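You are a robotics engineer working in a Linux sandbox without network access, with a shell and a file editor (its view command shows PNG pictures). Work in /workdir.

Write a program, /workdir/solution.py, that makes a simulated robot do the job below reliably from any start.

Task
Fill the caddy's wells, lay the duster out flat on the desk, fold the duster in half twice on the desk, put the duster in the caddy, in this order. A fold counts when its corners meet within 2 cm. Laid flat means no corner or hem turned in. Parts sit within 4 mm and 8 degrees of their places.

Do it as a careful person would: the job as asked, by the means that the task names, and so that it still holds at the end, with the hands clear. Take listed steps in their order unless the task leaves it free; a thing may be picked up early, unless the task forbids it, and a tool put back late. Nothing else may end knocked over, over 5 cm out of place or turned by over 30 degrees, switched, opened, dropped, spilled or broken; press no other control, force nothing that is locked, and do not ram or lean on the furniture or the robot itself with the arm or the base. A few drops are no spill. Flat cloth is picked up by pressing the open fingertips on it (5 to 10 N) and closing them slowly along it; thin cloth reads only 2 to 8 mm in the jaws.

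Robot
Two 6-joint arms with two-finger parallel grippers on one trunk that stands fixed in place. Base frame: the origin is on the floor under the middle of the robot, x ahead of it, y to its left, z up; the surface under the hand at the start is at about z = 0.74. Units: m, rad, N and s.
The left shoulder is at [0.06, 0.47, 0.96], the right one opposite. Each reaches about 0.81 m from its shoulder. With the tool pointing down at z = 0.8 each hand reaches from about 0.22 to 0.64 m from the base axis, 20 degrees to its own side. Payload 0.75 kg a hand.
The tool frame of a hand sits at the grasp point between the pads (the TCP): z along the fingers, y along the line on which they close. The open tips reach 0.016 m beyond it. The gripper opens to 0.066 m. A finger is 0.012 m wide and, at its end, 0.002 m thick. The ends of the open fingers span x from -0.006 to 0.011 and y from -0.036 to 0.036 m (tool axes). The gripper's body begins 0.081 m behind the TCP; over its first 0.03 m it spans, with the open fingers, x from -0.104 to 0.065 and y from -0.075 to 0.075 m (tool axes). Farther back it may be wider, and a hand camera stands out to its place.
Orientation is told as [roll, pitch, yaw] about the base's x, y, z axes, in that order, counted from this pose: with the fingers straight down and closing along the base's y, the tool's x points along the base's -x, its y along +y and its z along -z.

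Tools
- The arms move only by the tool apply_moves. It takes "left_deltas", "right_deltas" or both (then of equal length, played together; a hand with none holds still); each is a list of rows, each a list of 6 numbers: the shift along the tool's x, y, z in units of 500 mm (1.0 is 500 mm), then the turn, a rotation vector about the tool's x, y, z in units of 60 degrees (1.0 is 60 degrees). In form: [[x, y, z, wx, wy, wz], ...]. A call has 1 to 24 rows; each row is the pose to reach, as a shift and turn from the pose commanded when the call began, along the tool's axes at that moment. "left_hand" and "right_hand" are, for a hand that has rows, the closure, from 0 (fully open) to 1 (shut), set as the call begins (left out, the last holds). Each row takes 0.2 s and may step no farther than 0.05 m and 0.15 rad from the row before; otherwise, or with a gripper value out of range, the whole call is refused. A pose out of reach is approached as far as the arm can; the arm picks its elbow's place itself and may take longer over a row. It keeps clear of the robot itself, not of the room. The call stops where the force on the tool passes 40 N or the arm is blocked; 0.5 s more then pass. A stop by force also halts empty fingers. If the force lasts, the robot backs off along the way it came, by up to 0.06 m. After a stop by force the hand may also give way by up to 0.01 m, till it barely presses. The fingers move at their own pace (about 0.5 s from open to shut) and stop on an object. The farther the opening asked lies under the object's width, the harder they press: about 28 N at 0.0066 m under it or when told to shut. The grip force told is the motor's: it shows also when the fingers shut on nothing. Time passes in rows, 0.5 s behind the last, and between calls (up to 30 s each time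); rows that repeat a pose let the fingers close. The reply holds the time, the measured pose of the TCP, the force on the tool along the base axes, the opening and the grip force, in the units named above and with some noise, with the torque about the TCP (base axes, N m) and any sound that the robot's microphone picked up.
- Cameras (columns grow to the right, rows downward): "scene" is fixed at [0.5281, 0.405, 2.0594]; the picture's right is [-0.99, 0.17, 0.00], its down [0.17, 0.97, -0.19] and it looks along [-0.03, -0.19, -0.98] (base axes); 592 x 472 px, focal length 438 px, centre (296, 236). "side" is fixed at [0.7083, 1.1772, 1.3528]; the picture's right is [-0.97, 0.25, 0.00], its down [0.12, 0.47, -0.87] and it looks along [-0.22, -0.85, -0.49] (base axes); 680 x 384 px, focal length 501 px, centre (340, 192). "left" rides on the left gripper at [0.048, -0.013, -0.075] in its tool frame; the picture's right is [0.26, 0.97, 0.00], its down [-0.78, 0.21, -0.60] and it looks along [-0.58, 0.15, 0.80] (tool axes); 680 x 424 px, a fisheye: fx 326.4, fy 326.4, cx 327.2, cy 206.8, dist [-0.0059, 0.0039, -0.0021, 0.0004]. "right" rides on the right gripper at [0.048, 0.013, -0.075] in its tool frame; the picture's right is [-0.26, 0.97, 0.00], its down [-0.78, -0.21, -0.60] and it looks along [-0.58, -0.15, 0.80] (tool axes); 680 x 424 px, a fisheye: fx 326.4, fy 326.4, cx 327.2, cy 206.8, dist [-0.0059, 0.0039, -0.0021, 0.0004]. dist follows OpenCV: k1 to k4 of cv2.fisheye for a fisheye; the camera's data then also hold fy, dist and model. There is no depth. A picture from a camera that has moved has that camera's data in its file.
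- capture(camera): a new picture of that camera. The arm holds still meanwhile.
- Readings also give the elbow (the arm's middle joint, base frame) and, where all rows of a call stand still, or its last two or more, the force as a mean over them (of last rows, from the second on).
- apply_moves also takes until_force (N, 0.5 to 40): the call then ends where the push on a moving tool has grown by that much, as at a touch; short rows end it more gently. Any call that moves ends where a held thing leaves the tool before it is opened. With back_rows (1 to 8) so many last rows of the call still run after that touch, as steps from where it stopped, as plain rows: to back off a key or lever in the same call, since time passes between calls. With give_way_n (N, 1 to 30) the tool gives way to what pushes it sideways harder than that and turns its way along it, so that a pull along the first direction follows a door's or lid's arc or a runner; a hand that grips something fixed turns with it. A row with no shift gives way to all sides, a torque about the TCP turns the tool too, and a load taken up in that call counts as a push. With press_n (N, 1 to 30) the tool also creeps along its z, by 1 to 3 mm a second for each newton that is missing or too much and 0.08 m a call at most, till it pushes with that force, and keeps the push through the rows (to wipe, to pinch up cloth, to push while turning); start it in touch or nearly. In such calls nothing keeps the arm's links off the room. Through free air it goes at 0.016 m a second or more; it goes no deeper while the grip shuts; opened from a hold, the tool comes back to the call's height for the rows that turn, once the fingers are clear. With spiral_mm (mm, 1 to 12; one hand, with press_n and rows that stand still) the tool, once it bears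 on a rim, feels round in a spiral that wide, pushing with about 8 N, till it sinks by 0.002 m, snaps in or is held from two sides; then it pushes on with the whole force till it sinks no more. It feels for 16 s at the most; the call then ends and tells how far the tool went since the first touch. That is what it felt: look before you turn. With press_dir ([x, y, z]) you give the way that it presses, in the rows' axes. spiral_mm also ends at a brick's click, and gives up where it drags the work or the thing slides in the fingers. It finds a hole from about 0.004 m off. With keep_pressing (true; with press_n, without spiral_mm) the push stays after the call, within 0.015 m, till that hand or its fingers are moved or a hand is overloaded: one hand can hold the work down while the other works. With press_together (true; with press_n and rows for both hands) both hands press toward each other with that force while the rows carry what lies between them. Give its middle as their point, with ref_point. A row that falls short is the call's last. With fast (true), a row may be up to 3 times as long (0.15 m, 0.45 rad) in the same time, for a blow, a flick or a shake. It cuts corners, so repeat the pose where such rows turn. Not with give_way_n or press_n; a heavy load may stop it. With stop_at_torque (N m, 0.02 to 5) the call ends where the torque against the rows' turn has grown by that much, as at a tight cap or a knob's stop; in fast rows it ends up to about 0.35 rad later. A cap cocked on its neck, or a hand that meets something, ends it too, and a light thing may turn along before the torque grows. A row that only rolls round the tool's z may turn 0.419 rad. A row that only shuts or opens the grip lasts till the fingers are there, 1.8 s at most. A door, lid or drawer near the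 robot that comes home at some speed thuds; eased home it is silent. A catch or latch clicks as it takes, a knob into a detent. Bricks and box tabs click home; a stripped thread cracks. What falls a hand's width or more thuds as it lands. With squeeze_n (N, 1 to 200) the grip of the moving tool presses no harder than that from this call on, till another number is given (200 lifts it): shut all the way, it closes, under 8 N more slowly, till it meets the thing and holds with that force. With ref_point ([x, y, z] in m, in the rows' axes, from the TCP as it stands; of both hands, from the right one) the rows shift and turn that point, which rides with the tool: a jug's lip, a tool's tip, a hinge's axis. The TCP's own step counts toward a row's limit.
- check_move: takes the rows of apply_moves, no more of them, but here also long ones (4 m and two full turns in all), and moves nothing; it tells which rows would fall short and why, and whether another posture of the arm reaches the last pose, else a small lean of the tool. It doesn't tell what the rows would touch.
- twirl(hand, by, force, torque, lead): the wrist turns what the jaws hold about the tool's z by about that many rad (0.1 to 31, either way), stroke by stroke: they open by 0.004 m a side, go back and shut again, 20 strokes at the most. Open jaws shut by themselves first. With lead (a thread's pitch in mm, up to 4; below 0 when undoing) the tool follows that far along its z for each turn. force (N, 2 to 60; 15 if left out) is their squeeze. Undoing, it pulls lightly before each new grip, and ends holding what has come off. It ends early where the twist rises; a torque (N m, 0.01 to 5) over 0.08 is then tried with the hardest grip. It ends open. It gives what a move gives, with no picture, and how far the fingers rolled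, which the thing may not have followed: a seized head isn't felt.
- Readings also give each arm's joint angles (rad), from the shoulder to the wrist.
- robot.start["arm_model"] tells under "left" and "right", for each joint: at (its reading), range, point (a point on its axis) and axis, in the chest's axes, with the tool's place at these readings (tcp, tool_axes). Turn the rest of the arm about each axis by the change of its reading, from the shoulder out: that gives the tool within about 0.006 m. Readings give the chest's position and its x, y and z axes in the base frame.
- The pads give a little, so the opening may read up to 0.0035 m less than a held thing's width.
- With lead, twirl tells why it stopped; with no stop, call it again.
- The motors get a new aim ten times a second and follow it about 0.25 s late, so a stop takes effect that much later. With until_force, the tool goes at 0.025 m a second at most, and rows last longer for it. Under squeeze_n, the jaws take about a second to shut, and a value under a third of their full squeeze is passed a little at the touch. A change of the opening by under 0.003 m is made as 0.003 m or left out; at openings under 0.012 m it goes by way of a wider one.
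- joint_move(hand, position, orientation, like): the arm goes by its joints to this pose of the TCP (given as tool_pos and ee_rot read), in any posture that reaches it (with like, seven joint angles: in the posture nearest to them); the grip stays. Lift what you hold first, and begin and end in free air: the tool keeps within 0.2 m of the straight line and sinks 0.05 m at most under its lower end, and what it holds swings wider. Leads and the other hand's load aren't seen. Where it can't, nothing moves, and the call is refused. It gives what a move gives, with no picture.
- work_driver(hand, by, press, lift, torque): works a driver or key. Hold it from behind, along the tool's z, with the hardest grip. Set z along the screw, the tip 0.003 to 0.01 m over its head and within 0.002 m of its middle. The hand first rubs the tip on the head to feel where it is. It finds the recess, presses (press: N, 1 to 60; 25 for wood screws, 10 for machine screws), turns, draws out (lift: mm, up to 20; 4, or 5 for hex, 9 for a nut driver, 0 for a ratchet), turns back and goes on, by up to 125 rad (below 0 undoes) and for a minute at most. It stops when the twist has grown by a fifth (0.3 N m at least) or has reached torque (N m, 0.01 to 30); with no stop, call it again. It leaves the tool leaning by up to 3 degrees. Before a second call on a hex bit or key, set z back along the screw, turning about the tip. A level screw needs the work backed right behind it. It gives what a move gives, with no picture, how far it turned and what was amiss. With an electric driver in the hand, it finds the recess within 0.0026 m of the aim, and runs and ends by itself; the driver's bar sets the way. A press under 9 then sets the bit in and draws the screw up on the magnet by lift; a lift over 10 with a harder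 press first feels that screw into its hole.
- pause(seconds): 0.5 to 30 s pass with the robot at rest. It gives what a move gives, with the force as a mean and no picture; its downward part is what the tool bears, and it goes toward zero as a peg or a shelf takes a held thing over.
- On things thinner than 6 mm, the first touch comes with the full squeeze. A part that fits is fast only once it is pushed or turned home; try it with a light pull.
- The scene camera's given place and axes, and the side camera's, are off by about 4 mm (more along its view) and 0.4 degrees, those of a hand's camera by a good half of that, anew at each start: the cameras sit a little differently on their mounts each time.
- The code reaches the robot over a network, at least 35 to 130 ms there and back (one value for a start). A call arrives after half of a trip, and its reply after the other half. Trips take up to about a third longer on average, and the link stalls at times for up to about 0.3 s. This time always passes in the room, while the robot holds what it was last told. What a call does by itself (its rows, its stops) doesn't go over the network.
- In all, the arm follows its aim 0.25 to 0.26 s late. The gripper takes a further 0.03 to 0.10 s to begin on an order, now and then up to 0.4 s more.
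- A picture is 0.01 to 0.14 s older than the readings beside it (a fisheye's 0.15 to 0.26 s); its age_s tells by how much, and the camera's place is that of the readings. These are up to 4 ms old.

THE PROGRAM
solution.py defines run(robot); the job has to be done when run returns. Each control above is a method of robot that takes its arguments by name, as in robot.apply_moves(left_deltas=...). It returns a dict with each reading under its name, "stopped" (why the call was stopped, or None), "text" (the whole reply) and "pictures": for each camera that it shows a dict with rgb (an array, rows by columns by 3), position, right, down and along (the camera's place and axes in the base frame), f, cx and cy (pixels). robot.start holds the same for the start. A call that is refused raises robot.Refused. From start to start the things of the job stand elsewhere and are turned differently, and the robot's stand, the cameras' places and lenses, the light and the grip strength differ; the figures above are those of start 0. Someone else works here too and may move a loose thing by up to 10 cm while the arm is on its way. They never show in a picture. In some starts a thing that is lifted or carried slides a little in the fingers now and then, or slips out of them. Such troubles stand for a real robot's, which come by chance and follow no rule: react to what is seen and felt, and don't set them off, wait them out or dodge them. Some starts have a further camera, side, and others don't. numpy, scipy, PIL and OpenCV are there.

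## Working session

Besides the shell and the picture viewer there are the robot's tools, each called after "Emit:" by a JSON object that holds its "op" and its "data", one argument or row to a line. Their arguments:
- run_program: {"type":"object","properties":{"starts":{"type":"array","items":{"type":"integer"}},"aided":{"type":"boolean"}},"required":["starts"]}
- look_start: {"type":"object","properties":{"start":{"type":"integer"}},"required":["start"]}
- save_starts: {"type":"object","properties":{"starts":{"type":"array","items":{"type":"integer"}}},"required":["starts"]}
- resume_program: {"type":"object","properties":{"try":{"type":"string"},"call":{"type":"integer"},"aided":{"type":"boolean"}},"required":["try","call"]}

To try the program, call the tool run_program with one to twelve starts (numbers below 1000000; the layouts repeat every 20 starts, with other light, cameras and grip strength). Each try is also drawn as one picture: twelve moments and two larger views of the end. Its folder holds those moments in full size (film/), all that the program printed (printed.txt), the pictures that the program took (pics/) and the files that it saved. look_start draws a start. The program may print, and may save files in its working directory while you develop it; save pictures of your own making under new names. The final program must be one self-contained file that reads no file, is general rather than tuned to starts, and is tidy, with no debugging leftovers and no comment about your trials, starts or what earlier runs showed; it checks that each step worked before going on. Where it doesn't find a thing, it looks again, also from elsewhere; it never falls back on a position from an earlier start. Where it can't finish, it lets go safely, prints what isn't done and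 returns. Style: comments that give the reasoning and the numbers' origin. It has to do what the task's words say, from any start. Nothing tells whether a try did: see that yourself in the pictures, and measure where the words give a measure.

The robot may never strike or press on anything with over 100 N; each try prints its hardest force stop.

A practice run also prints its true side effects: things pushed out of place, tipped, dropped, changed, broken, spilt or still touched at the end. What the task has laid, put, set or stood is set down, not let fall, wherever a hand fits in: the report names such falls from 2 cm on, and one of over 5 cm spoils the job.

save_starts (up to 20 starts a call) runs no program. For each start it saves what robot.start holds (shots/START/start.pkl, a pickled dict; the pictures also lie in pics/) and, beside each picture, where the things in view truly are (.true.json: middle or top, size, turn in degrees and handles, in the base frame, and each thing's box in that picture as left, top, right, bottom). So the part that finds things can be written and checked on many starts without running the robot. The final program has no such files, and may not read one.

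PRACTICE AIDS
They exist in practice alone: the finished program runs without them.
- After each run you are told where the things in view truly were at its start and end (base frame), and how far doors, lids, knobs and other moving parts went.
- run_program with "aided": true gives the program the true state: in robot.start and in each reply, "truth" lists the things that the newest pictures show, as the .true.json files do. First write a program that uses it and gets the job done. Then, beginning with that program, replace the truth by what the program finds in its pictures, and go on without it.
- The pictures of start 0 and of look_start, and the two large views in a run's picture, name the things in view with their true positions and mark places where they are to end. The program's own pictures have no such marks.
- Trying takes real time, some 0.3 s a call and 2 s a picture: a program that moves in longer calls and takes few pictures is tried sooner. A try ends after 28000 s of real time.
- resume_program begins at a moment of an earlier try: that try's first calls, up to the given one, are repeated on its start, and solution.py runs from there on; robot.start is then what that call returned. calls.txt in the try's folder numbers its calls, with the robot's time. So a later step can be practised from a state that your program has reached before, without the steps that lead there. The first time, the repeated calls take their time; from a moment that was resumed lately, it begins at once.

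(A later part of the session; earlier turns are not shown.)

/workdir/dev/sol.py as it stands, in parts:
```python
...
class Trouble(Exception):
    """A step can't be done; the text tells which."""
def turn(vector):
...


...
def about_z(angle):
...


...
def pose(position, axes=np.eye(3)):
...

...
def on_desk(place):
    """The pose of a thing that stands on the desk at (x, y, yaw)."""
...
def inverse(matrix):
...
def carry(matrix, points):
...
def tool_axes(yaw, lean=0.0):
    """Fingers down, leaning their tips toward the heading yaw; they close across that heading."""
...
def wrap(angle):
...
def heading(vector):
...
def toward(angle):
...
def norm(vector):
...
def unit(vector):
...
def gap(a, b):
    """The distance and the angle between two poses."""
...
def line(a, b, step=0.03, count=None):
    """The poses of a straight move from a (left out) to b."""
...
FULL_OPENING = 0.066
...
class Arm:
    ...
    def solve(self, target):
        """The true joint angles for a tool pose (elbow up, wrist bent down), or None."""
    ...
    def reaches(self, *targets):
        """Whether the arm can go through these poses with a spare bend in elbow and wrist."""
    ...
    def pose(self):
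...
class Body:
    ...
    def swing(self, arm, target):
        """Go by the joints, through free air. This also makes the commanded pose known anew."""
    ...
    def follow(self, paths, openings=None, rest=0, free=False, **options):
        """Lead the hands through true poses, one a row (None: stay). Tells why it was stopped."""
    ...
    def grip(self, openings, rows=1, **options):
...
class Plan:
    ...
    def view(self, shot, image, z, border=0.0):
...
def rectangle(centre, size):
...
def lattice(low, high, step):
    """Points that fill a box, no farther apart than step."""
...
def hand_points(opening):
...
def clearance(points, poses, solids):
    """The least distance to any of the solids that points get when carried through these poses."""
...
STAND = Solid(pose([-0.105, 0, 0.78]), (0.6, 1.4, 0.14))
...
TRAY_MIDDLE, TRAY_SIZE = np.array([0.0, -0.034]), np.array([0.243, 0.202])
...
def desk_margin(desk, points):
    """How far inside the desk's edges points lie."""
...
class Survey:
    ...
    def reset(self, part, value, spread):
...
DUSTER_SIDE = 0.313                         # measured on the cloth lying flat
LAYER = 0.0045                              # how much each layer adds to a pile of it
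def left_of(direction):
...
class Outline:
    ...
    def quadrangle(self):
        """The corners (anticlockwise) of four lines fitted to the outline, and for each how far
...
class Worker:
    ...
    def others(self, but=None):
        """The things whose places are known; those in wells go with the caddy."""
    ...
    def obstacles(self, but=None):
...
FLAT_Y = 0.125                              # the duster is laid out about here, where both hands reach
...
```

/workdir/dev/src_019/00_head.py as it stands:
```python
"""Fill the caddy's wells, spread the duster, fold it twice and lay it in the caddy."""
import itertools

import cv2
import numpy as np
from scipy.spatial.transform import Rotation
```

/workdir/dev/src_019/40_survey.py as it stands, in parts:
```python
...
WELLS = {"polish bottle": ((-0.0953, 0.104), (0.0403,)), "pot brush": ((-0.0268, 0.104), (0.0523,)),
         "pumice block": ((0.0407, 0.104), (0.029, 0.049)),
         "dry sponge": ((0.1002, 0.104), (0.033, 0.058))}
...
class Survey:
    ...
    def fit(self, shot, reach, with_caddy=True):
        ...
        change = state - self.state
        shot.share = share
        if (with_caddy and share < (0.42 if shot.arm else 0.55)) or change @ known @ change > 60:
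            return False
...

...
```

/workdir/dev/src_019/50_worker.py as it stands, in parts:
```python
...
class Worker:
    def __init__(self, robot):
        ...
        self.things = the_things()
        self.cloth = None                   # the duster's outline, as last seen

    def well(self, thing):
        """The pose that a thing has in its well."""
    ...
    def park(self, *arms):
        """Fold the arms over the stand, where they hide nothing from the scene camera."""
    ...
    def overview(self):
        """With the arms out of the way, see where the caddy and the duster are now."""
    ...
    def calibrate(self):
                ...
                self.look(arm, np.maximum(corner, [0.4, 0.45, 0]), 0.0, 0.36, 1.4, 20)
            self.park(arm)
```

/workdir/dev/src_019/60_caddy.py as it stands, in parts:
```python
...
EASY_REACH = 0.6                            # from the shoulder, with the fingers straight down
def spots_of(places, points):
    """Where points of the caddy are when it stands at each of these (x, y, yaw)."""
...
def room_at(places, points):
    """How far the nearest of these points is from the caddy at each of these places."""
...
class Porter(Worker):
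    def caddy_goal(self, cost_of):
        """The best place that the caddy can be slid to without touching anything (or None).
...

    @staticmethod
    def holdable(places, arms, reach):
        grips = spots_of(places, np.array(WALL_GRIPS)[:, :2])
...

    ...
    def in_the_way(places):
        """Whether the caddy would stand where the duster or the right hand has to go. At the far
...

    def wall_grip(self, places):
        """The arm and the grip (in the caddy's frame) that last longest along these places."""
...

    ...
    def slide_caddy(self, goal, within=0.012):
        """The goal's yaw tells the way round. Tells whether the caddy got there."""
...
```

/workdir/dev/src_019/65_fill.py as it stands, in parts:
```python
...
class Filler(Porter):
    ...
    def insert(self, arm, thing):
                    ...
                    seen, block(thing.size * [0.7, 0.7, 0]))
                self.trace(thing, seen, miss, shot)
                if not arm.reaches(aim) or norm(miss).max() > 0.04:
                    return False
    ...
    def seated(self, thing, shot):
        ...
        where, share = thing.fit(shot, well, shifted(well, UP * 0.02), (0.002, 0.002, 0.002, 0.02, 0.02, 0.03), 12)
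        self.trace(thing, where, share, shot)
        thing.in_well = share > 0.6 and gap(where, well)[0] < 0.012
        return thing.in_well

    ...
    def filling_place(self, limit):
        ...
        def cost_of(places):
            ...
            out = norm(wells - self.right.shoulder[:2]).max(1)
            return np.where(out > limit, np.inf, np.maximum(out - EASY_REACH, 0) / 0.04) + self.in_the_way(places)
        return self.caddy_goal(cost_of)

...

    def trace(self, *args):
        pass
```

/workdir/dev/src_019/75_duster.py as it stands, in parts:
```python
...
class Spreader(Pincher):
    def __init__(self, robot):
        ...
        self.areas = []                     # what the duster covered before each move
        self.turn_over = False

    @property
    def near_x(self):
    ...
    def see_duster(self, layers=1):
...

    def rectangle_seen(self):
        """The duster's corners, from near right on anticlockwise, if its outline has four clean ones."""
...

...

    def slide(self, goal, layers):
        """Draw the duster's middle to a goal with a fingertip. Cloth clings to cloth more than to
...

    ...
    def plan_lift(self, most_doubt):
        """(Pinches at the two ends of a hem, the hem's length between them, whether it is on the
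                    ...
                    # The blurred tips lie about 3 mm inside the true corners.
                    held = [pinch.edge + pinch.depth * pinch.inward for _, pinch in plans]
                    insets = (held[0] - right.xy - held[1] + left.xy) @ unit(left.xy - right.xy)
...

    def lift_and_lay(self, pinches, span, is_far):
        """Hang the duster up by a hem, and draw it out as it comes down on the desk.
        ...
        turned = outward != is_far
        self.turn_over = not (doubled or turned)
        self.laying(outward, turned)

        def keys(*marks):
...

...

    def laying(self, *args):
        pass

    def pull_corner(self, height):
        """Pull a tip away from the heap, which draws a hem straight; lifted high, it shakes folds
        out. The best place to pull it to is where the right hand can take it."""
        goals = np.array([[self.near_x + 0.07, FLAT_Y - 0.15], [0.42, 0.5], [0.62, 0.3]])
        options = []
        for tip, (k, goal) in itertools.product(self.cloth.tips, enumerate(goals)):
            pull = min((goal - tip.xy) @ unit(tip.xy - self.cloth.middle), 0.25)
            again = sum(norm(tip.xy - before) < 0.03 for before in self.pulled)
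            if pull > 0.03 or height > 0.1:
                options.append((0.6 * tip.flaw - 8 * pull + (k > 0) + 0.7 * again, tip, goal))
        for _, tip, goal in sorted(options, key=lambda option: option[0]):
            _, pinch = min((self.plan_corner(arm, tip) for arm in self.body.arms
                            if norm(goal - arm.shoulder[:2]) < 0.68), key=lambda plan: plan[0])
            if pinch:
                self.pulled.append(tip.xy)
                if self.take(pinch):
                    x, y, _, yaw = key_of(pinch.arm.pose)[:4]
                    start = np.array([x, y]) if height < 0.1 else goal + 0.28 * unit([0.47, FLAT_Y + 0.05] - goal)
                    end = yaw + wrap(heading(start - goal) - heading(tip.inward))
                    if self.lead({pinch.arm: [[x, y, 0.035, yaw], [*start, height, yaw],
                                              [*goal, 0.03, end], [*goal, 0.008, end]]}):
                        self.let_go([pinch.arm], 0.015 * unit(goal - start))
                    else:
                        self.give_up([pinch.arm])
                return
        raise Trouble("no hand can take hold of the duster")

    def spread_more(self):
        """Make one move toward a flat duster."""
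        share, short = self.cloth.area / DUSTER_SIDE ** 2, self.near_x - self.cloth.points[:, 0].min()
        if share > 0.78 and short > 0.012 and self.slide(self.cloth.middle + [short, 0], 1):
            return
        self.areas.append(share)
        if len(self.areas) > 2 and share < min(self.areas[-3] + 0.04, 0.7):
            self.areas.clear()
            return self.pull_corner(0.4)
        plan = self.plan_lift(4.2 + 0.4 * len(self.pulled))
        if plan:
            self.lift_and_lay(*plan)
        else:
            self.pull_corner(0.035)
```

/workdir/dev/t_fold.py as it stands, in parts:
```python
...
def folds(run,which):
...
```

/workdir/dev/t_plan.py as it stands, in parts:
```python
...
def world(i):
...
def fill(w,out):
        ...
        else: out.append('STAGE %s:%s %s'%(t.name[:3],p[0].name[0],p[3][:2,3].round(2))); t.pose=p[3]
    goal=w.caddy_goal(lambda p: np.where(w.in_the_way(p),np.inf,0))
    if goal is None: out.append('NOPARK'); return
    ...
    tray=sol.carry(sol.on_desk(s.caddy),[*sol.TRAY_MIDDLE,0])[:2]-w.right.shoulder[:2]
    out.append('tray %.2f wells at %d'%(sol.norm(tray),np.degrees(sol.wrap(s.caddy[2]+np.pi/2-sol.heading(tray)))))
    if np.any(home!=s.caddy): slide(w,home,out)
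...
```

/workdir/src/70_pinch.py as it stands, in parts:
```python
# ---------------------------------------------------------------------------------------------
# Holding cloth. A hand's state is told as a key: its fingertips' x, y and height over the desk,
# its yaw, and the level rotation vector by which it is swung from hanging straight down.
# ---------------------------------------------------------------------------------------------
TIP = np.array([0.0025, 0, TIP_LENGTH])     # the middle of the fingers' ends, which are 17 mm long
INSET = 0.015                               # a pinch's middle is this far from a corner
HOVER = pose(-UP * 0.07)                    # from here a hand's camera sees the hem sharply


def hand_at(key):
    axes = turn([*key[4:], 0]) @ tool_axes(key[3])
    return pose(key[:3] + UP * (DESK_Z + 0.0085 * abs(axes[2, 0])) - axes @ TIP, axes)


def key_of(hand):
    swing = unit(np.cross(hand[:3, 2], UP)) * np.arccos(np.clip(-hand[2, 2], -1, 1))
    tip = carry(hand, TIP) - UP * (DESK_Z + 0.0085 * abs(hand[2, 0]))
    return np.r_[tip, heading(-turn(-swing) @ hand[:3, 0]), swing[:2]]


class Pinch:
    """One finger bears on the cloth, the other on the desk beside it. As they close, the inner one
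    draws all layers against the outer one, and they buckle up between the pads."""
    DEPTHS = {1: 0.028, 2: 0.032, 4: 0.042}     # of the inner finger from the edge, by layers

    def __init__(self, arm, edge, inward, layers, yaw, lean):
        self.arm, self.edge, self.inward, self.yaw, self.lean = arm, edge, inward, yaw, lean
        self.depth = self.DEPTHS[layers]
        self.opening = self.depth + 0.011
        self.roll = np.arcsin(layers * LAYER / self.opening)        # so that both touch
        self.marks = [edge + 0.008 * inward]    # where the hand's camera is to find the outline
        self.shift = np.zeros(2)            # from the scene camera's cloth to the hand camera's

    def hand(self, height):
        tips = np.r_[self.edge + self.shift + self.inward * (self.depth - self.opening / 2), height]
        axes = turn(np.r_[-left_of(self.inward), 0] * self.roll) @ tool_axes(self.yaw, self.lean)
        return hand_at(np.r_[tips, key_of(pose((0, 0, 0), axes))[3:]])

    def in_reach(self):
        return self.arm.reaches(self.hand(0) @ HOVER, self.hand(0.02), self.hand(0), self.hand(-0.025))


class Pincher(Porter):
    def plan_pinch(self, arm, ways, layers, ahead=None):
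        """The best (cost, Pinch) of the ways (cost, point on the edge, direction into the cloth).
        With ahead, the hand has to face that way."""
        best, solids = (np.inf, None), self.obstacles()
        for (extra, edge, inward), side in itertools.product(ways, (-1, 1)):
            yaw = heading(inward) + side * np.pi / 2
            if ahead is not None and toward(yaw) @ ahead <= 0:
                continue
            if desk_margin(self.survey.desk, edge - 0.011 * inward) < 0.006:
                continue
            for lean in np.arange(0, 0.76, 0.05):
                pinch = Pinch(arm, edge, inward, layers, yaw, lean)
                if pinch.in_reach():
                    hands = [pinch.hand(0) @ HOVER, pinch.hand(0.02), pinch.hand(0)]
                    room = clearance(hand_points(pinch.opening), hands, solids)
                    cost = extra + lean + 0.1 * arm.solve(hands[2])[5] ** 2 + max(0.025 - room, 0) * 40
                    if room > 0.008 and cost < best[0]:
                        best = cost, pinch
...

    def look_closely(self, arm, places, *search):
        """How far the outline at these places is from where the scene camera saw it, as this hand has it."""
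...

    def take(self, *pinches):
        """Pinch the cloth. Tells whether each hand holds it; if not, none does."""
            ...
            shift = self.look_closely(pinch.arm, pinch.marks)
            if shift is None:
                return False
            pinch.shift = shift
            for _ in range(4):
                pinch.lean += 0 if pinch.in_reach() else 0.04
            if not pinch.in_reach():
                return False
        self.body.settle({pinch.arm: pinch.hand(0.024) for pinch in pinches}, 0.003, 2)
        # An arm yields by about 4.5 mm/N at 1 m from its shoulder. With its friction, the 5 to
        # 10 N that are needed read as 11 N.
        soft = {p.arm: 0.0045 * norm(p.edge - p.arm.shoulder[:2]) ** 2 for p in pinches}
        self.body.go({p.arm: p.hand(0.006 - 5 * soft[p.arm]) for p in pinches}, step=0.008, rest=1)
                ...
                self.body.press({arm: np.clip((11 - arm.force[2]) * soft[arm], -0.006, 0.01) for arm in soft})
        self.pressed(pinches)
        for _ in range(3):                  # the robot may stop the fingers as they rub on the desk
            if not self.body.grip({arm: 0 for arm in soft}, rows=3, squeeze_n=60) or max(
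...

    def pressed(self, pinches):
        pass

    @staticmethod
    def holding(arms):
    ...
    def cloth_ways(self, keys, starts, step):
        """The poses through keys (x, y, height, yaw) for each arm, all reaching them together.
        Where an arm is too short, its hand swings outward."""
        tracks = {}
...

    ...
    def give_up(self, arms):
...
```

```bash
cd /workdir && cp -r src dev/src_027 && python3 - <<'E'
from dev.ed import *
f='src/70_pinch.py'
cut(f,'class Pinch:','    def look_closely','''class Pinch:
    """A way to set the open fingers on cloth. As they close, it buckles up between the pads."""

    def __init__(self, middle, inward, opening, step, marks):
        self.middle, self.inward, self.opening = middle, inward, opening
        self.inner, self.outer = (middle + side * inward * opening / 2 for side in (1, -1))
        self.roll = np.arcsin(step / opening)   # the inner finger stands higher by step
        self.marks = marks                  # where the hand's camera is to find the outline
        self.shift = np.zeros(2)            # from the scene camera's cloth to the hand camera's
        self.arm = self.yaw = self.lean = None

    @classmethod
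    def at_edge(cls, edge, inward, depth, layers=1, mark=None):
        """One finger bears on the cloth, so deep from its edge, and draws all layers against the
        other, which stands on the desk 11 mm beside it."""
        return cls(edge + inward * (depth - 0.011) / 2, inward, depth + 0.011, layers * LAYER,
                   [edge + 0.008 * inward if mark is None else mark])

    @classmethod
    def ridge(cls, middle, across, marks):
        """Both fingers bear on the cloth. At this opening they raise only the top layer."""
        return cls(middle, across, 0.042, 0, marks)

    def by(self, arm, yaw, lean):
        pinch = copy.copy(self)
        pinch.arm, pinch.yaw, pinch.lean = arm, yaw, lean
        return pinch

    def hand(self, height):
        axes = turn(np.r_[-left_of(self.inward), 0] * self.roll) @ tool_axes(self.yaw, self.lean)
        return hand_at(np.r_[self.middle + self.shift, height, key_of(pose((0, 0, 0), axes))[3:]])

    def in_reach(self):
        return self.arm.reaches(self.hand(0) @ HOVER, self.hand(0.02), self.hand(0), self.hand(-0.025))


class Pincher(Porter):
    doubted = None                          # where the duster lay when a hand's camera missed it

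    def plan_pinch(self, arm, ways, ahead=None):
        """The best (cost, Pinch) that this arm can make of the ways (cost, Pinch).
        With ahead, the hand has to face that way."""
        best, solids = (np.inf, None), self.obstacles()
        for (extra, way), side in itertools.product(ways, (-1, 1)):
            yaw = heading(way.inward) + side * np.pi / 2
            if (ahead is not None and toward(yaw) @ ahead <= 0) or desk_margin(self.survey.desk, way.outer) < 0.006:
                continue
            for lean in np.arange(0, 0.76, 0.05):
                pinch = way.by(arm, yaw, lean)
                if pinch.in_reach():
                    hands = [pinch.hand(0) @ HOVER, pinch.hand(0.02), pinch.hand(0)]
                    room = clearance(hand_points(pinch.opening), hands, solids)
                    cost = extra + lean + 0.1 * arm.solve(hands[2])[5] ** 2 + max(0.025 - room, 0) * 40
                    if room > 0.008 and cost < best[0]:
                        best = cost, pinch
                    if room > 0.025:
                        break
        return best

    def plan_corner(self, arm, tip, ahead=None, best_way=None):
        """A corner can be taken from any side between its two hems' normals."""
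        ways = []
        for angle in heading(tip.inward) + np.linspace(-np.pi / 4, np.pi / 4, 5):
            along = left_of(toward(angle))
            edge = tip.xy + along * (along @ tip.inward) * np.sqrt(2) * INSET
            cost = 0.5 * abs(wrap(angle - heading(tip.inward if best_way is None else best_way)))
            ways.append((cost, Pinch.at_edge(edge, toward(angle), 0.028)))
        return self.plan_pinch(arm, ways, ahead)

''')
sub(f,'''            if shift is None:
                return False
            pinch.shift = shift
''','''            if shift is None:
                # The duster may have been moved. If the scene camera denies that, it is believed.
                before, self.doubted = self.doubted, self.cloth.middle
                if before is None or norm(before - self.doubted) > 0.004:
                    return False
            else:
                pinch.shift = shift
''')
sub(f,'norm(p.edge - p.arm','norm(p.middle - p.arm')
sub(f,'        self.pressed(pinches)\n','')
sub(f,'''    def pressed(self, pinches):
        pass

''','')
sub(f,'''        """The poses through keys (x, y, height, yaw) for each arm, all reaching them together.
        Where an arm is too short, its hand swings outward."""''','''        """The poses through keys for each arm, all reaching them together; a key may leave out the
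        swing. Where an arm is too short, its hand swings outward."""''')
sub('src/00_head.py','import itertools\n','import copy\nimport itertools\n')

f='src/75_duster.py'
sub(f,'''        self.turn_over = False

''','''        self.turn_over = False              # whether the next lay is to turn it over
        self.smoothed = False               # whether the last move was a plain lay toward the robot
        self.near_misses = 0                # how often it was laid again when nearly flat

''')
cut(f,'    def rectangle_seen','    def slide(','''    def rectangle_seen(self, most_short=0.02):
        """The duster's corners, from near right on anticlockwise, if its outline has four clean ones."""
        corners, short = self.cloth.quadrangle()
        if corners is None or short.max() > most_short:
            return None
        return np.roll(corners, -np.argmin(corners.sum(1)), 0)

    def lies_flat(self, slack):
        """A flat duster shows its whole area and sides to within 1.5 % and 9 mm, and blur takes
        11 mm off its corners. A hem or a corner that is turned in takes off more."""
        corners = self.rectangle_seen(0.012)
        return (corners is not None and self.cloth.area > (0.985 - 0.004 * slack) * DUSTER_SIDE ** 2
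                and np.abs(sides_of(corners) - DUSTER_SIDE).max() < 0.009 + 0.0017 * slack)

''')
sub(f,'''# ---------------------------------------------------------------------------------------------
class Spreader''','''# ---------------------------------------------------------------------------------------------
def sides_of(corners):
    return norm(np.roll(corners, -1, 0) - corners)


class Spreader''')
sub(f,'[pinch.edge + pinch.depth * pinch.inward for _, pinch in plans]','[pinch.inner for _, pinch in plans]')
sub(f,'''        self.turn_over = not (doubled or turned)
        self.laying(outward, turned)
''','''        self.turn_over = self.smoothed = not (outward or turned)
''')
sub(f,'''    def laying(self, *args):
        pass

''','')
cut(f,'    def pull_corner',None,'''    def pull_corner(self, height):
        """Pull a tip away from the heap, which draws a hem straight. Lifted high by its top layer
        alone, the duster falls out of its folds. The best place to pull it to is where the right
        hand can take it."""
        goals = np.array([[self.near_x + 0.07, FLAT_Y - 0.15], [0.42, 0.5], [0.62, 0.3]])
        options, high = [], height > 0.1
        for tip, (k, goal) in itertools.product(self.cloth.tips, enumerate(goals)):
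            pull = min((goal - tip.xy) @ unit(tip.xy - self.cloth.middle), 0.25)
            again = sum(norm(tip.xy - before) < 0.03 for before in self.pulled)
            if pull > 0.03 or high:
                options.append((0.6 * tip.flaw - 8 * pull + (k > 0) + 0.7 * again, tip, goal))
        for _, tip, goal in sorted(options, key=lambda option: option[0]):
            ridges = [(0, Pinch.ridge(tip.xy + 0.045 * tip.inward, across, [tip.xy + 0.008 * tip.inward]))
                      for across in (tip.inward, left_of(tip.inward))]
            _, pinch = min((self.plan_pinch(arm, ridges) if high else self.plan_corner(arm, tip)
                            for arm in self.body.arms if norm(goal - arm.shoulder[:2]) < 0.68),
                           key=lambda plan: plan[0])
            if pinch:
                self.pulled.append(tip.xy)
                if self.take(pinch):
                    x, y, _, yaw = key_of(pinch.arm.pose)[:4]
                    start = goal + 0.28 * unit([0.47, FLAT_Y + 0.05] - goal) if high else np.array([x, y])
                    end = yaw + wrap(heading(start - goal) - heading(tip.inward))
                    if self.lead({pinch.arm: [[x, y, 0.035, yaw], [*start, height, yaw],
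                                              [*goal, 0.03, end], [*goal, 0.008, end]]}):
                        self.let_go([pinch.arm], 0.015 * unit(goal - start))
                    else:
                        self.give_up([pinch.arm])
                return
        raise Trouble("no hand can take hold of the duster")

    def shake_out(self):
        self.areas.clear()
        self.smoothed = self.turn_over = False
        self.pull_corner(0.4)

    def spread_more(self):
        """Make one move toward a flat duster."""
        share, short = self.cloth.area / DUSTER_SIDE ** 2, self.near_x - self.cloth.points[:, 0].min()
        self.smoothed = False
        if share > 0.78 and short > 0.012 and self.slide(self.cloth.middle + [short, 0], 1):
            return
        self.areas.append(share)
        if len(self.areas) > 2 and share < min(self.areas[-3] + 0.04, 0.7):
            return self.shake_out()
        plan = self.plan_lift(4.2 + 0.4 * len(self.pulled))
        if plan:
            self.lift_and_lay(*plan)
        else:
            self.pull_corner(0.035)

    def spread(self):
        """Lay the duster out flat. Only a plain lay toward the robot leaves no slack in it, which
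        would spoil the folds. The more often it has come close, the less is asked of it."""
        for _ in range(25):
            self.see_duster()
            if self.lies_flat(min(self.near_misses, 4)) and (self.smoothed or self.near_misses > 3):
                return
            self.near_misses += self.lies_flat(7)
            self.spread_more()
        raise Trouble("the duster won't lie flat")
''')
open('src/78_fold.py','w').write('''# ---------------------------------------------------------------------------------------------
# Folding and stowing the duster. Its corners are counted from the near right one, anticlockwise.
# ---------------------------------------------------------------------------------------------
CREASE_X = 0.36                             # of the first fold; a leaning hand has room before it


def leaning(way, angle):
    """The swing that leans a hand's body toward a way, so that its fingers trail."""
    return left_of(way) * angle


class Folder(Spreader):
    def slip_out(self, arms, way, angle):
        """Open a little, and draw the leaning fingers off the cloth along their length."""
        self.body.grip({arm: min(arm.width + 0.02, FULL_OPENING) for arm in arms})
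        keys = {arm: [key_of(arm.pose) + [*(way * (back * np.sin(angle) + 0.01)), up, 0, 0, 0]
                      for back, up in ((0.04, 0.03), (0.06, 0.08))] for arm in arms}
        self.body.follow(self.cloth_ways(keys, {arm: arm.pose for arm in arms}, 0.02)
                         or {arm: line(arm.pose, arm.over(arm.pose, 0.85)) for arm in arms})

    def fold_once(self):
        """Lift the flat duster by its middle line, so that its halves hang side by side, and draw
        it toward the robot as it comes down. Tells whether it was laid.

        The far half ends on top, and 8 mm too long unless the line is taken 4 mm farther out.
        The second fold's outer layer has a longer way round, and ends 21 mm behind the inner one.
        A line that is 3 mm askew at the hands shifts the top half 7 mm to the right, which shares
        that gap out between both ends.
        """
        corners = self.rectangle_seen()
        across, pinches = unit(corners[1] + corners[2] - corners[0] - corners[3]), []
        for arm, near, far in ((self.right, corners[0], corners[1]), (self.left, corners[3], corners[2])):
            inward = -left_of(across) * arm.side
            middle = (near + far) / 2 + 0.028 * inward + (0.0055 - 0.003 * arm.side) * across
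            ridge = Pinch.ridge(middle, across, [near + 0.085 * inward, far + 0.085 * inward])
            pinches.append(self.plan_pinch(arm, [(0, ridge)], inward)[1])
        if not all(pinches) or not self.take(*pinches):
            return False
        arms, way, lean = self.body.arms, np.array([-1.0, 0.0]), 0.55
        starts = {arm: key_of(arm.pose) for arm in arms}
        span = norm(starts[self.left][:2] - starts[self.right][:2])

        def keys(*marks):
            return {arm: [[CREASE_X + to_go, FLAT_Y + arm.side * span / 2, height, -arm.side * np.pi / 2,
                           *(leaning(way, part * lean) + starts[arm][4:])] for to_go, height, part in marks]
                    for arm in arms}

        # At 0.17 the hems hang free. Upright fingers would hold the crease off the desk in the end.
        lift = {arm: [starts[arm] + [0, 0, up, 0, 0, 0] for up in (0.03, 0.17)] + hang
                for arm, hang in keys((0.2, 0.17, 0)).items()}
        if self.lead(lift, rest=3) and self.lead(keys((0.12, 0.125, 0.3), (0.04, 0.05, 1), (0, 0.016, 1)), 0.02):
            self.slip_out(arms, way, lean)
            return True
        self.give_up(arms)
        return False

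    def plan_second_fold(self):
        """The left hand, which alone reaches both ends, takes the left one by its middle. With a
        small bite it lies down well; the fingers then have to end 16.5 mm short of the right one.
        Gives the Pinch and the keys of its way, or None."""
        arm, corners = self.left, self.rectangle_seen(0.03)
        way, edge = unit(corners[0] - corners[3]), (corners[2] + corners[3]) / 2
        end = edge + way * (((corners[0] + corners[1]) / 2 - edge) @ way - 0.0165)
        mark = corners[2] + 0.01 * unit(self.cloth.middle - corners[2])
        _, pinch = self.plan_pinch(arm, [(0, Pinch.at_edge(edge, way, 0.019, 2, mark))], left_of(way))
        if pinch is None:
            return None
        # The arc stays inside the circle about the crease, so the lower half isn't pulled along.
        keys = np.array(
            [[*(pinch.middle + gone * way), height, pinch.yaw, 0, 0]
             for gone, height in ((0.008, 0.039), (0.05, 0.099), (0.125, 0.124))]
            + [[*(end - to_go * way), height, pinch.yaw, *leaning(way, lean)] for to_go, height, lean in (
                (0.07, 0.099, 0.42), (0.025, 0.059, 0.7), (0, 0.031, 0.7), (0, 0.019, 0.7), (-0.036, 0.049, 0.7))])
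        ways = self.cloth_ways({arm: keys}, {arm: pinch.hand(0)}, 0.02)
        if ways and clearance(hand_points(0.03), ways[arm], self.obstacles()) > 0.006:
            return pinch, keys[:-1], corners[1] + 0.01 * unit(self.cloth.middle - corners[1])
        return None

    def fold_again(self, pinch, keys, mark):
        """Tells whether the left half was laid over the right one."""
        arm = pinch.arm
        if not self.take(pinch):
            return False
        if self.lead({arm: keys[:4] + [*pinch.shift, 0, 0, 0, 0]}, rest=2):
            # From here the corner that is to be met is in view.
            shift = self.look_closely(arm, [mark], pinch.shift - 0.002 * pinch.inward, 0.03)
            if self.lead({arm: keys[4:] + [*(pinch.shift if shift is None else shift), 0, 0, 0, 0]}, 0.015):
                self.slip_out([arm], pinch.inward, 0.7)
                return True
        self.give_up([arm])
        return False

    def plan_stow(self):
        """The right hand takes all four layers at their free corners. Hung from there they can't
        slide on each other. It lets the opposite corner down into a corner of the tray and draws
        the duster out along the diagonal. Gives the Pinch, the keys and their way, or None."""
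        arm, corners = self.right, self.rectangle_seen(0.03)
        inward = unit(unit(corners[0] - corners[1]) + unit(corners[2] - corners[1]))
        _, pinch = self.plan_pinch(arm, [(0, Pinch.at_edge(corners[1], inward, 0.05, 4))])
        best, caddy = (np.inf, None), self.survey.caddy
        # A little toward the wells, so that a finger still fits between it and the opposite wall.
        middle = carry(on_desk(caddy), [*TRAY_MIDDLE, 0] + np.array([0, 0.005, 0]))[:2]
        for k in range(4 if pinch else 0):
            way = toward(caddy[2] + np.pi / 4 + k * np.pi / 2)
            spin = heading(-way) - heading(inward)
            end = middle + about_z(spin)[:2, :2] @ (pinch.inner - corners.mean(0))
            yaw = key_of(pinch.hand(0))[3] + spin
            keys = np.array([[*(end - way * to_go), height, yaw, *leaning(way, lean)] for to_go, height, lean in (
                (0.17, 0.235, 0), (0.165, 0.19, 0), (0.1, 0.13, 0.1), (0.025, 0.055, 0.35), (0, 0.025, 0.35),
                (-0.024, 0.055, 0.35))])
            ways = self.cloth_ways({arm: keys}, {arm: hand_at(keys[0])}, 0.02)
            if ways and abs(wrap(yaw - heading(end - arm.shoulder[:2]))) < 2.6:
                hands = ways[arm]
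                room = clearance(hand_points(0.04), hands, self.others() + [STAND])
                # Swinging for reach twists the duster. Drawn away from the wells, it brushes their things.
                cost = (gap(hands[-1], hand_at(keys[-1]))[1] + 0.3 * np.arccos(-hands[2][2, 2]) + 0.15 * (k > 1)
                        + max(0.03 - room, 0) * 40 + 0.1 * arm.solve(hands[-1])[5] ** 2)
                if room > 0.008 and cost < best[0]:
                    best = cost, (pinch, keys[:-1], way)
        return best[1]

    def stow(self, pinch, keys, way):
        """Tells whether the duster was let down over the tray."""
        arm, high = pinch.arm, 0.3          # from that height its lowest corner passes over the bottle
        if not self.take(pinch):
            return False
        x, y, _, yaw = key_of(arm.pose)[:4]
        over = [x, y] + 0.05 * pinch.inward
        lift = [[x, y, 0.03, yaw], [*over, 0.12, yaw], [*over, high, yaw], [*keys[0, :2], high, keys[0, 3]], keys[0]]
        if self.lead({arm: lift}, 0.03, rest=3) and self.lead({arm: keys[1:]}, 0.015):
            self.slip_out([arm], way, 0.35)
            return True
        self.give_up([arm])
        return False

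    def lies_folded(self, layers):
        """Whether the outline is a half or a quarter of the duster's. Corners that miss each
        other make it longer by half as much or more."""
        corners = self.rectangle_seen(0.03)
        half = DUSTER_SIDE / 2
        return corners is not None and np.all(
            np.abs(sides_of(corners) - [half, half * 4 / layers] * 2) < (0.014 if layers == 2 else 0.018))

    def lies_in_tray(self):
        spots = carry(inverse(on_desk(self.survey.caddy)), np.c_[self.cloth.points, 0 * self.cloth.points[:, 0]])
        return np.all(np.abs(spots[:, :2] - TRAY_MIDDLE) < TRAY_SIZE / 2 + 0.004)

    def go_on_from(self, layers, plan, act, place):
        """With the duster folded to so many layers, take the next step. If it lies badly for that,
        it is slid to a better place first. Tells whether the step was taken."""
        for _ in range(5):
            self.see_duster(layers)
            if not self.lies_folded(layers):
                return False
            steps = plan()
            if steps is None:
                if norm(place - self.cloth.middle) < 0.015 or not self.slide(place, layers):
                    return False
            elif act(*steps):
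                return True
        return False

    def fold_and_stow(self):
        """Tells whether the duster has got from lying flat into the tray."""
        if not (self.fold_once() and self.go_on_from(
                2, self.plan_second_fold, self.fold_again, np.array([CREASE_X + 0.075, FLAT_Y + 0.07]))
                and self.go_on_from(4, self.plan_stow, self.stow, np.array([CREASE_X + 0.06, FLAT_Y - 0.03]))):
            return False
        self.see_duster(5)                  # the tray's floor is as high as one more layer
        return self.lies_in_tray()

    def do_duster(self):
        for _ in range(6):
            self.spread()
            if self.fold_and_stow():
                return
            self.see_duster(2)
            self.smoothed = False
            if self.cloth.area < 0.7 * DUSTER_SIDE ** 2:
                self.shake_out()
        raise Trouble("the duster couldn't be folded and stowed neatly")
''')
E
```

```text
(no output)
```

```bash
cd /workdir && python3 - <<'E'
from dev.ed import *
f='src/75_duster.py'
sub(f,'''        self.near_misses = 0                # how often it was laid again when nearly flat
''','')
cut(f,'        for _ in range(25):',None,'''        near_misses = 0
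        for _ in range(25):
            self.make_room()
            self.see_duster()
            if self.lies_flat(min(near_misses, 4)) and (self.smoothed or near_misses > 3):
                return
            near_misses += self.lies_flat(7)
            self.spread_more()
        raise Trouble("the duster won't lie flat")
''')
sub(f,'''            self.make_room()
            self.see_duster()
''','''            self.see_duster()
            if self.make_room():
                continue
''')
f='src/78_fold.py'
sub(f,'''            self.smoothed = False
            if self.cloth.area < 0.7 * DUSTER_SIDE ** 2:
                self.shake_out()
''','''            self.shake_out() if self.cloth.area < 0.7 * DUSTER_SIDE ** 2 else self.spread_more()
''')
f='src/60_caddy.py'
cut(f,'    @staticmethod\n    def in_the_way','    def wall_grip','''    def hindrance(self, places):
        """The cost of having the caddy at these places while the hands work on the duster.

        The hands need room beside its right hem, and more where they lean over: at the far corner
        and at the end of the second fold. The filled wells stand higher than the tray.
        """
        right = FLAT_Y - DUSTER_SIDE / 2
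        hem = lattice((0.28, right), (0.7, right + 0.2), 0.04)
        corner, fold = np.array([[0.56, right - 0.04]]), np.array([[0.43, right - 0.11]])
        wells = spots_of(places, [middle for middle, _ in WELLS.values()])
        tray = norm(spots_of(places, [TRAY_MIDDLE])[:, 0] - self.right.shoulder[:2])
        lacks = [(0.055 - room_at(places, hem)) / 0.006, (0.08 - room_at(places, corner)) / 0.04,
                 (wells[..., 1].max(1) - right + 0.145) / 0.012, (0.16 - norm(wells - corner).min(1)) / 0.03,
                 np.minimum(np.maximum(0.04 - room_at(places, fold), 0.1 - norm(wells - fold).min(1)) / 0.03, 1),
                 (tray - 0.61) / 0.015, (0.33 - tray) / 0.02]
        return np.maximum(lacks, 0).sum(0)

    def make_room(self):
        """Shift the caddy if that pays. Tells whether it did."""
        now = self.survey.caddy
        goal = self.caddy_goal(self.hindrance) if self.hindrance(now[None])[0] > 1.5 else None
        if goal is None or np.all(goal == now):
            return False
        self.slide_caddy(goal)
        return True

''')
sub('src/65_fill.py','''            return np.where(out > limit, np.inf, np.maximum(out - EASY_REACH, 0) / 0.04) + self.in_the_way(places)
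''','''            return (np.where(out > limit, np.inf, np.maximum(out - EASY_REACH, 0) / 0.04)
                    + np.minimum(self.hindrance(places), 2))
''')
f='src/65_fill.py'
sub(f,'                self.trace(thing, seen, miss, shot)\n','')
sub(f,'        self.trace(thing, where, share, shot)\n','')
sub(f,'''
    def trace(self, *args):
        pass
''','')
sub('src/40_survey.py','        shot.share = share\n','')
open('src/90_job.py','w').write('''# ---------------------------------------------------------------------------------------------
# The job
# ---------------------------------------------------------------------------------------------
class Job(Filler, Folder):
    def put_caddy_back(self):
        self.overview()
        now, home = self.survey.caddy, self.home.copy()
        home[2] = now[2] + wrap(home[2] - now[2])
        if not self.slide_caddy(home, 0.015):
            raise Trouble("the caddy doesn't follow the hand")

    def let_go_safely(self):
        """Set down what a hand still holds."""
        self.give_up(self.body.arms)


def run(robot):
    job = Job(robot)
    steps = [("finding the desk and the caddy", job.calibrate), ("filling the wells", job.fill_wells),
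             ("spreading, folding and stowing the duster", job.do_duster)]
    try:
        while steps:
            steps[0][1]()
            steps.pop(0)
    except (Trouble, robot.Refused) as trouble:
        print(f"Not done: {'; '.join(name for name, _ in steps)} ({trouble}).")
    try:
        job.put_caddy_back()
    except (Trouble, robot.Refused) as trouble:
        print(f"Not done: putting the caddy back ({trouble}).")
    job.park(job.left, job.right)
''')
sub('src/50_worker.py','''            self.park(arm)

''','''            self.park(arm)
        self.home = self.survey.caddy

''')
sub('src/50_worker.py','''as last seen
''','''as last seen
        self.home = None                    # where the caddy was found
''')
sub('dev/t_plan.py',"goal=w.caddy_goal(lambda p: np.where(w.in_the_way(p),np.inf,0))","goal=w.caddy_goal(w.hindrance) if w.hindrance(s.caddy[None])[0]>1.5 else s.caddy")
sub('dev/t_plan.py',"out.append('tray %.2f wells at %d'%(sol.norm(tray),np.degrees(sol.wrap(s.caddy[2]+np.pi/2-sol.heading(tray)))))","""out.append('tray %.2f hind %.1f'%(sol.norm(tray),w.hindrance(s.caddy[None])[0]))
    class C: middle=np.array([.435,.125])
    cl=w.cloth; w.cloth=C; w.rectangle_seen=lambda *a: sol.rectangle((.435,.125),np.array([.155,.313])); out.append('F2' if w.plan_second_fold() else 'noF2')
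    w.rectangle_seen=lambda *a: sol.rectangle((.435,.047),np.array([.157,.157])); p=w.plan_stow(); out.append('stow%d'%np.degrees(sol.wrap(sol.heading(p[2])-s.caddy[2])) if p else 'NOSTOW'); w.cloth=cl""")
E
python3 dev/build.py && cd dev && time python3 t_plan.py
```

```text
0 MOVE[-4, -8, 0] r4 pum:r0/25 pot:r0/32 dry:r0/30 pol:r8/38 tray 0.60 hind 0.0 F2 stow-135 MOVE[4, 8, 0] r4 3s
1 MOVE[-4, -12, 20] r6 pum:r0/25 pot:r0/32 dry:r17/30 pol:r0/38 tray 0.45 hind 0.3 F2 stow-135 MOVE[4, 12, -20] r6 3s
2 MOVE[-8, -14, -30] r7 pum:r0/25 pot:r0/32 dry:r0/30 pol:r8/38 tray 0.53 hind 0.0 F2 stow-135 MOVE[8, 14, 30] r7 3s
3 MOVE[0, -4, 0] r3 pot:r0/32 pol:r8/38 STAGE pum:r [ 0.43 -0.03] pum:r0/25 STAGE dry:l [0.34 0.03] dry:r8/30 tray 0.45 hind 0.3 F2 stow-135 MOVE[0, 4, 0] r3 7s
4 pum:r0/45 pot:r0/32 dry:r8/55 pol:r0/38 tray 0.54 hind 0.4 F2 stow-135 3s
5 MOVE[-4, -20, 30] r8 pum:r0/25 pot:r0/32 dry:r8/30 pol:r0/38 tray 0.46 hind 0.0 F2 stow-135 MOVE[4, 20, -30] r8 4s
6 MOVE[0, -4, 90] r11 pum:r0/25 pot:r0/32 dry:r0/30 pol:r0/38 tray 0.60 hind 0.0 F2 stow-135 MOVE[0, 4, -90] r11 3s
7 MOVE[-6, -14, -40] r7 pum:r0/45 pot:r0/32 dry:r0/30 pol:r8/38 tray 0.61 hind 0.0 F2 stow-135 MOVE[6, 14, 40] r7 3s
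8 MOVE[-4, -18, -70] r9 pum:r0/25 pot:r0/32 dry:r17/55 pol:r8/38 tray 0.57 hind 0.0 F2 stow-135 MOVE[4, 18, 70] r9 3s
9 MOVE[-2, -6, 0] r4 pum:r0/25 pot:r0/32 dry:r0/30 pol:r17/38 tray 0.61 hind 0.0 F2 stow-135 MOVE[2, 6, 0] r4 3s
10 MOVE[-8, -14, 10] r7 pum:r0/25 pot:r0/32 dry:r8/55 pol:r0/38 tray 0.57 hind 0.0 F2 stow-135 MOVE[8, 14, -10] r7 4s
11 MOVE[0, -6, 0] r3 pum:r0/25 pot:r0/32 dry:r8/55 pol:r0/38 tray 0.54 hind 0.0 F2 stow-135 MOVE[0, 6, 0] r3 3s
12 MOVE[-12, -6, -40] r6 pum:r0/25 pot:r0/32 dry:r17/55 pol:r8/38 tray 0.58 hind 0.9 F2 stow-135 MOVE[12, 6, 40] r6 3s
13 MOVE[-8, -12, 10] r6 pum:r0/45 pot:r0/32 dry:r8/55 pol:r0/38 tray 0.52 hind 0.0 F2 stow-135 MOVE[8, 12, -10] r6 3s
14 MOVE[-4, -2, -70] r9 pum:r0/25 pot:r0/32 dry:r8/30 pol:r8/38 MOVE[2, -22, 0] r9 tray 0.55 hind 0.0 F2 stow-135 MOVE[2, 24, 70] r10 4s
15 MOVE[-2, -4, 20] r4 pum:r0/45 pot:r0/32 pol:r0/38 STAGE dry:r [ 0.45 -0.06] dry:r8/55 tray 0.51 hind 0.0 F2 stow-135 MOVE[2, 4, -20] r4 4s
16 MOVE[6, -16, 70] r9 pum:r8/25 pot:r0/32 pol:r0/38 STAGE dry:l [0.34 0.03] dry:r17/55 MOVE[-6, -4, 20] r4 tray 0.60 hind 0.7 F2 stow-135 MOVE[0, 20, -90] r11 6s
17 MOVE[0, 2, 100] r12 pum:r8/45 pot:r0/32 dry:r17/55 pol:r0/38 MOVE[-6, -8, 0] r5 tray 0.59 hind 0.1 F2 stow-135 MOVE[6, 6, -100] r12 4s
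18 MOVE[-6, -14, 0] l7 pot:r0/32 dry:l8/55 pol:r0/38 STAGE pum:l [0.29 0.06] pum:r0/25 MOVE[8, -16, 70] r2 r8 tray 0.61 hind 1.5 F2 NOSTOW MOVE[-2, 30, -70] r6 NOGRIP 4s
19 MOVE[0, -16, 20] r7 pum:r0/25 pot:r0/32 dry:r8/55 pol:r0/38 tray 0.61 hind 0.0 F2 stow-135 MOVE[0, 16, -20] r7 3s
real	1m15.475s
user	1m22.688s
sys	0m5.174s
```

```bash
cd /workdir/dev && cat > t_stow.py <<'E'
from t_plan import *
from sol import *
def go(i,place):
    w,T=world(i); w.survey.reset('caddy',place,[1,1,1])
    for t in w.things: t.in_well=True
    arm=w.right; corners=rectangle((.435,.047),np.array([.157,.157])); caddy=w.survey.caddy
    inward = unit(unit(corners[0] - corners[1]) + unit(corners[2] - corners[1]))
    c, pinch = w.plan_pinch(arm, [(0, Pinch.at_edge(corners[1], inward, 0.05, 4))])
    if not pinch: print('nopinch'); return
    print(place,'pinch yaw %d lean %.2f'%(np.degrees(wrap(pinch.yaw)),pinch.lean))
    middle = carry(on_desk(caddy), [*TRAY_MIDDLE, 0] + np.array([0, 0.005, 0]))[:2]
    for k in range(4):
            way = toward(caddy[2] + np.pi / 4 + k * np.pi / 2)
            spin = heading(-way) - heading(inward)
            end = middle + about_z(spin)[:2, :2] @ (pinch.inner - corners.mean(0))
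            yaw = key_of(pinch.hand(0))[3] + spin
            keys = np.array([[*(end - way * to_go), height, yaw, *leaning(way, lean)] for to_go, height, lean in (
                (0.17, 0.235, 0), (0.165, 0.19, 0), (0.1, 0.13, 0.1), (0.025, 0.055, 0.35), (0, 0.025, 0.35),(-0.024, 0.055, 0.35))])
            ways = w.cloth_ways({arm: keys}, {arm: hand_at(keys[0])}, 0.02)
            if not ways: print(' ',k,'noway'); continue
            hands=ways[arm]; room = clearance(hand_points(0.04), hands, w.others() + [STAND])
            print(' ',k,'way %4d relyaw %.2f swingend %.2f swingstart %.2f room %.3f roll %.2f'%(np.degrees(heading(way)),wrap(yaw - heading(end - arm.shoulder[:2])),gap(hands[-1], hand_at(keys[-1]))[1],np.arccos(-hands[2][2, 2]),room,arm.solve(hands[-1])[5]))
go(18,[.611,-.234,np.radians(182)]); go(0,[.618,-.328,np.radians(158)]); go(1,[.503,-.334,0]); go(10,[.605,-.375,np.radians(39)])
E
python3 t_stow.py
```

```text
nopinch
[0.618, -0.328, np.float64(2.7576202181510405)] pinch yaw 45 lean 0.30
  0 way -157 relyaw -1.49 swingend 0.00 swingstart 0.55 room -0.004 roll 1.38
  1 way  -67 relyaw 0.17 swingend 0.20 swingstart 0.12 room -0.015 roll -0.39
  2 way   22 relyaw 1.63 swingend 0.76 swingstart 0.02 room 0.070 roll -1.59
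  3 way  112 relyaw 3.11 swingend 0.47 swingstart 0.28 room 0.068 roll -2.44
[0.503, -0.334, 0] pinch yaw 45 lean 0.30
  0 way   45 relyaw 2.01 swingend 0.00 swingstart 0.02 room -0.004 roll -1.94
  1 noway
  2 way -135 relyaw -0.99 swingend 0.00 swingstart 0.02 room 0.082 roll 0.35
  3 way  -45 relyaw 0.61 swingend 0.00 swingstart 0.02 room 0.066 roll -0.80
[0.605, -0.375, np.float64(0.6806784082777885)] pinch yaw 45 lean 0.30
  0 way   83 relyaw 2.76 swingend 0.19 swingstart 0.00 room -0.002 roll -2.46
  1 way  174 relyaw -1.88 swingend 0.00 swingstart 0.43 room -0.014 roll 2.11
  2 way  -96 relyaw -0.17 swingend 0.00 swingstart 0.13 room 0.082 roll -0.12
  3 way   -6 relyaw 1.31 swingend 0.60 swingstart 0.02 room 0.065 roll -1.36
```

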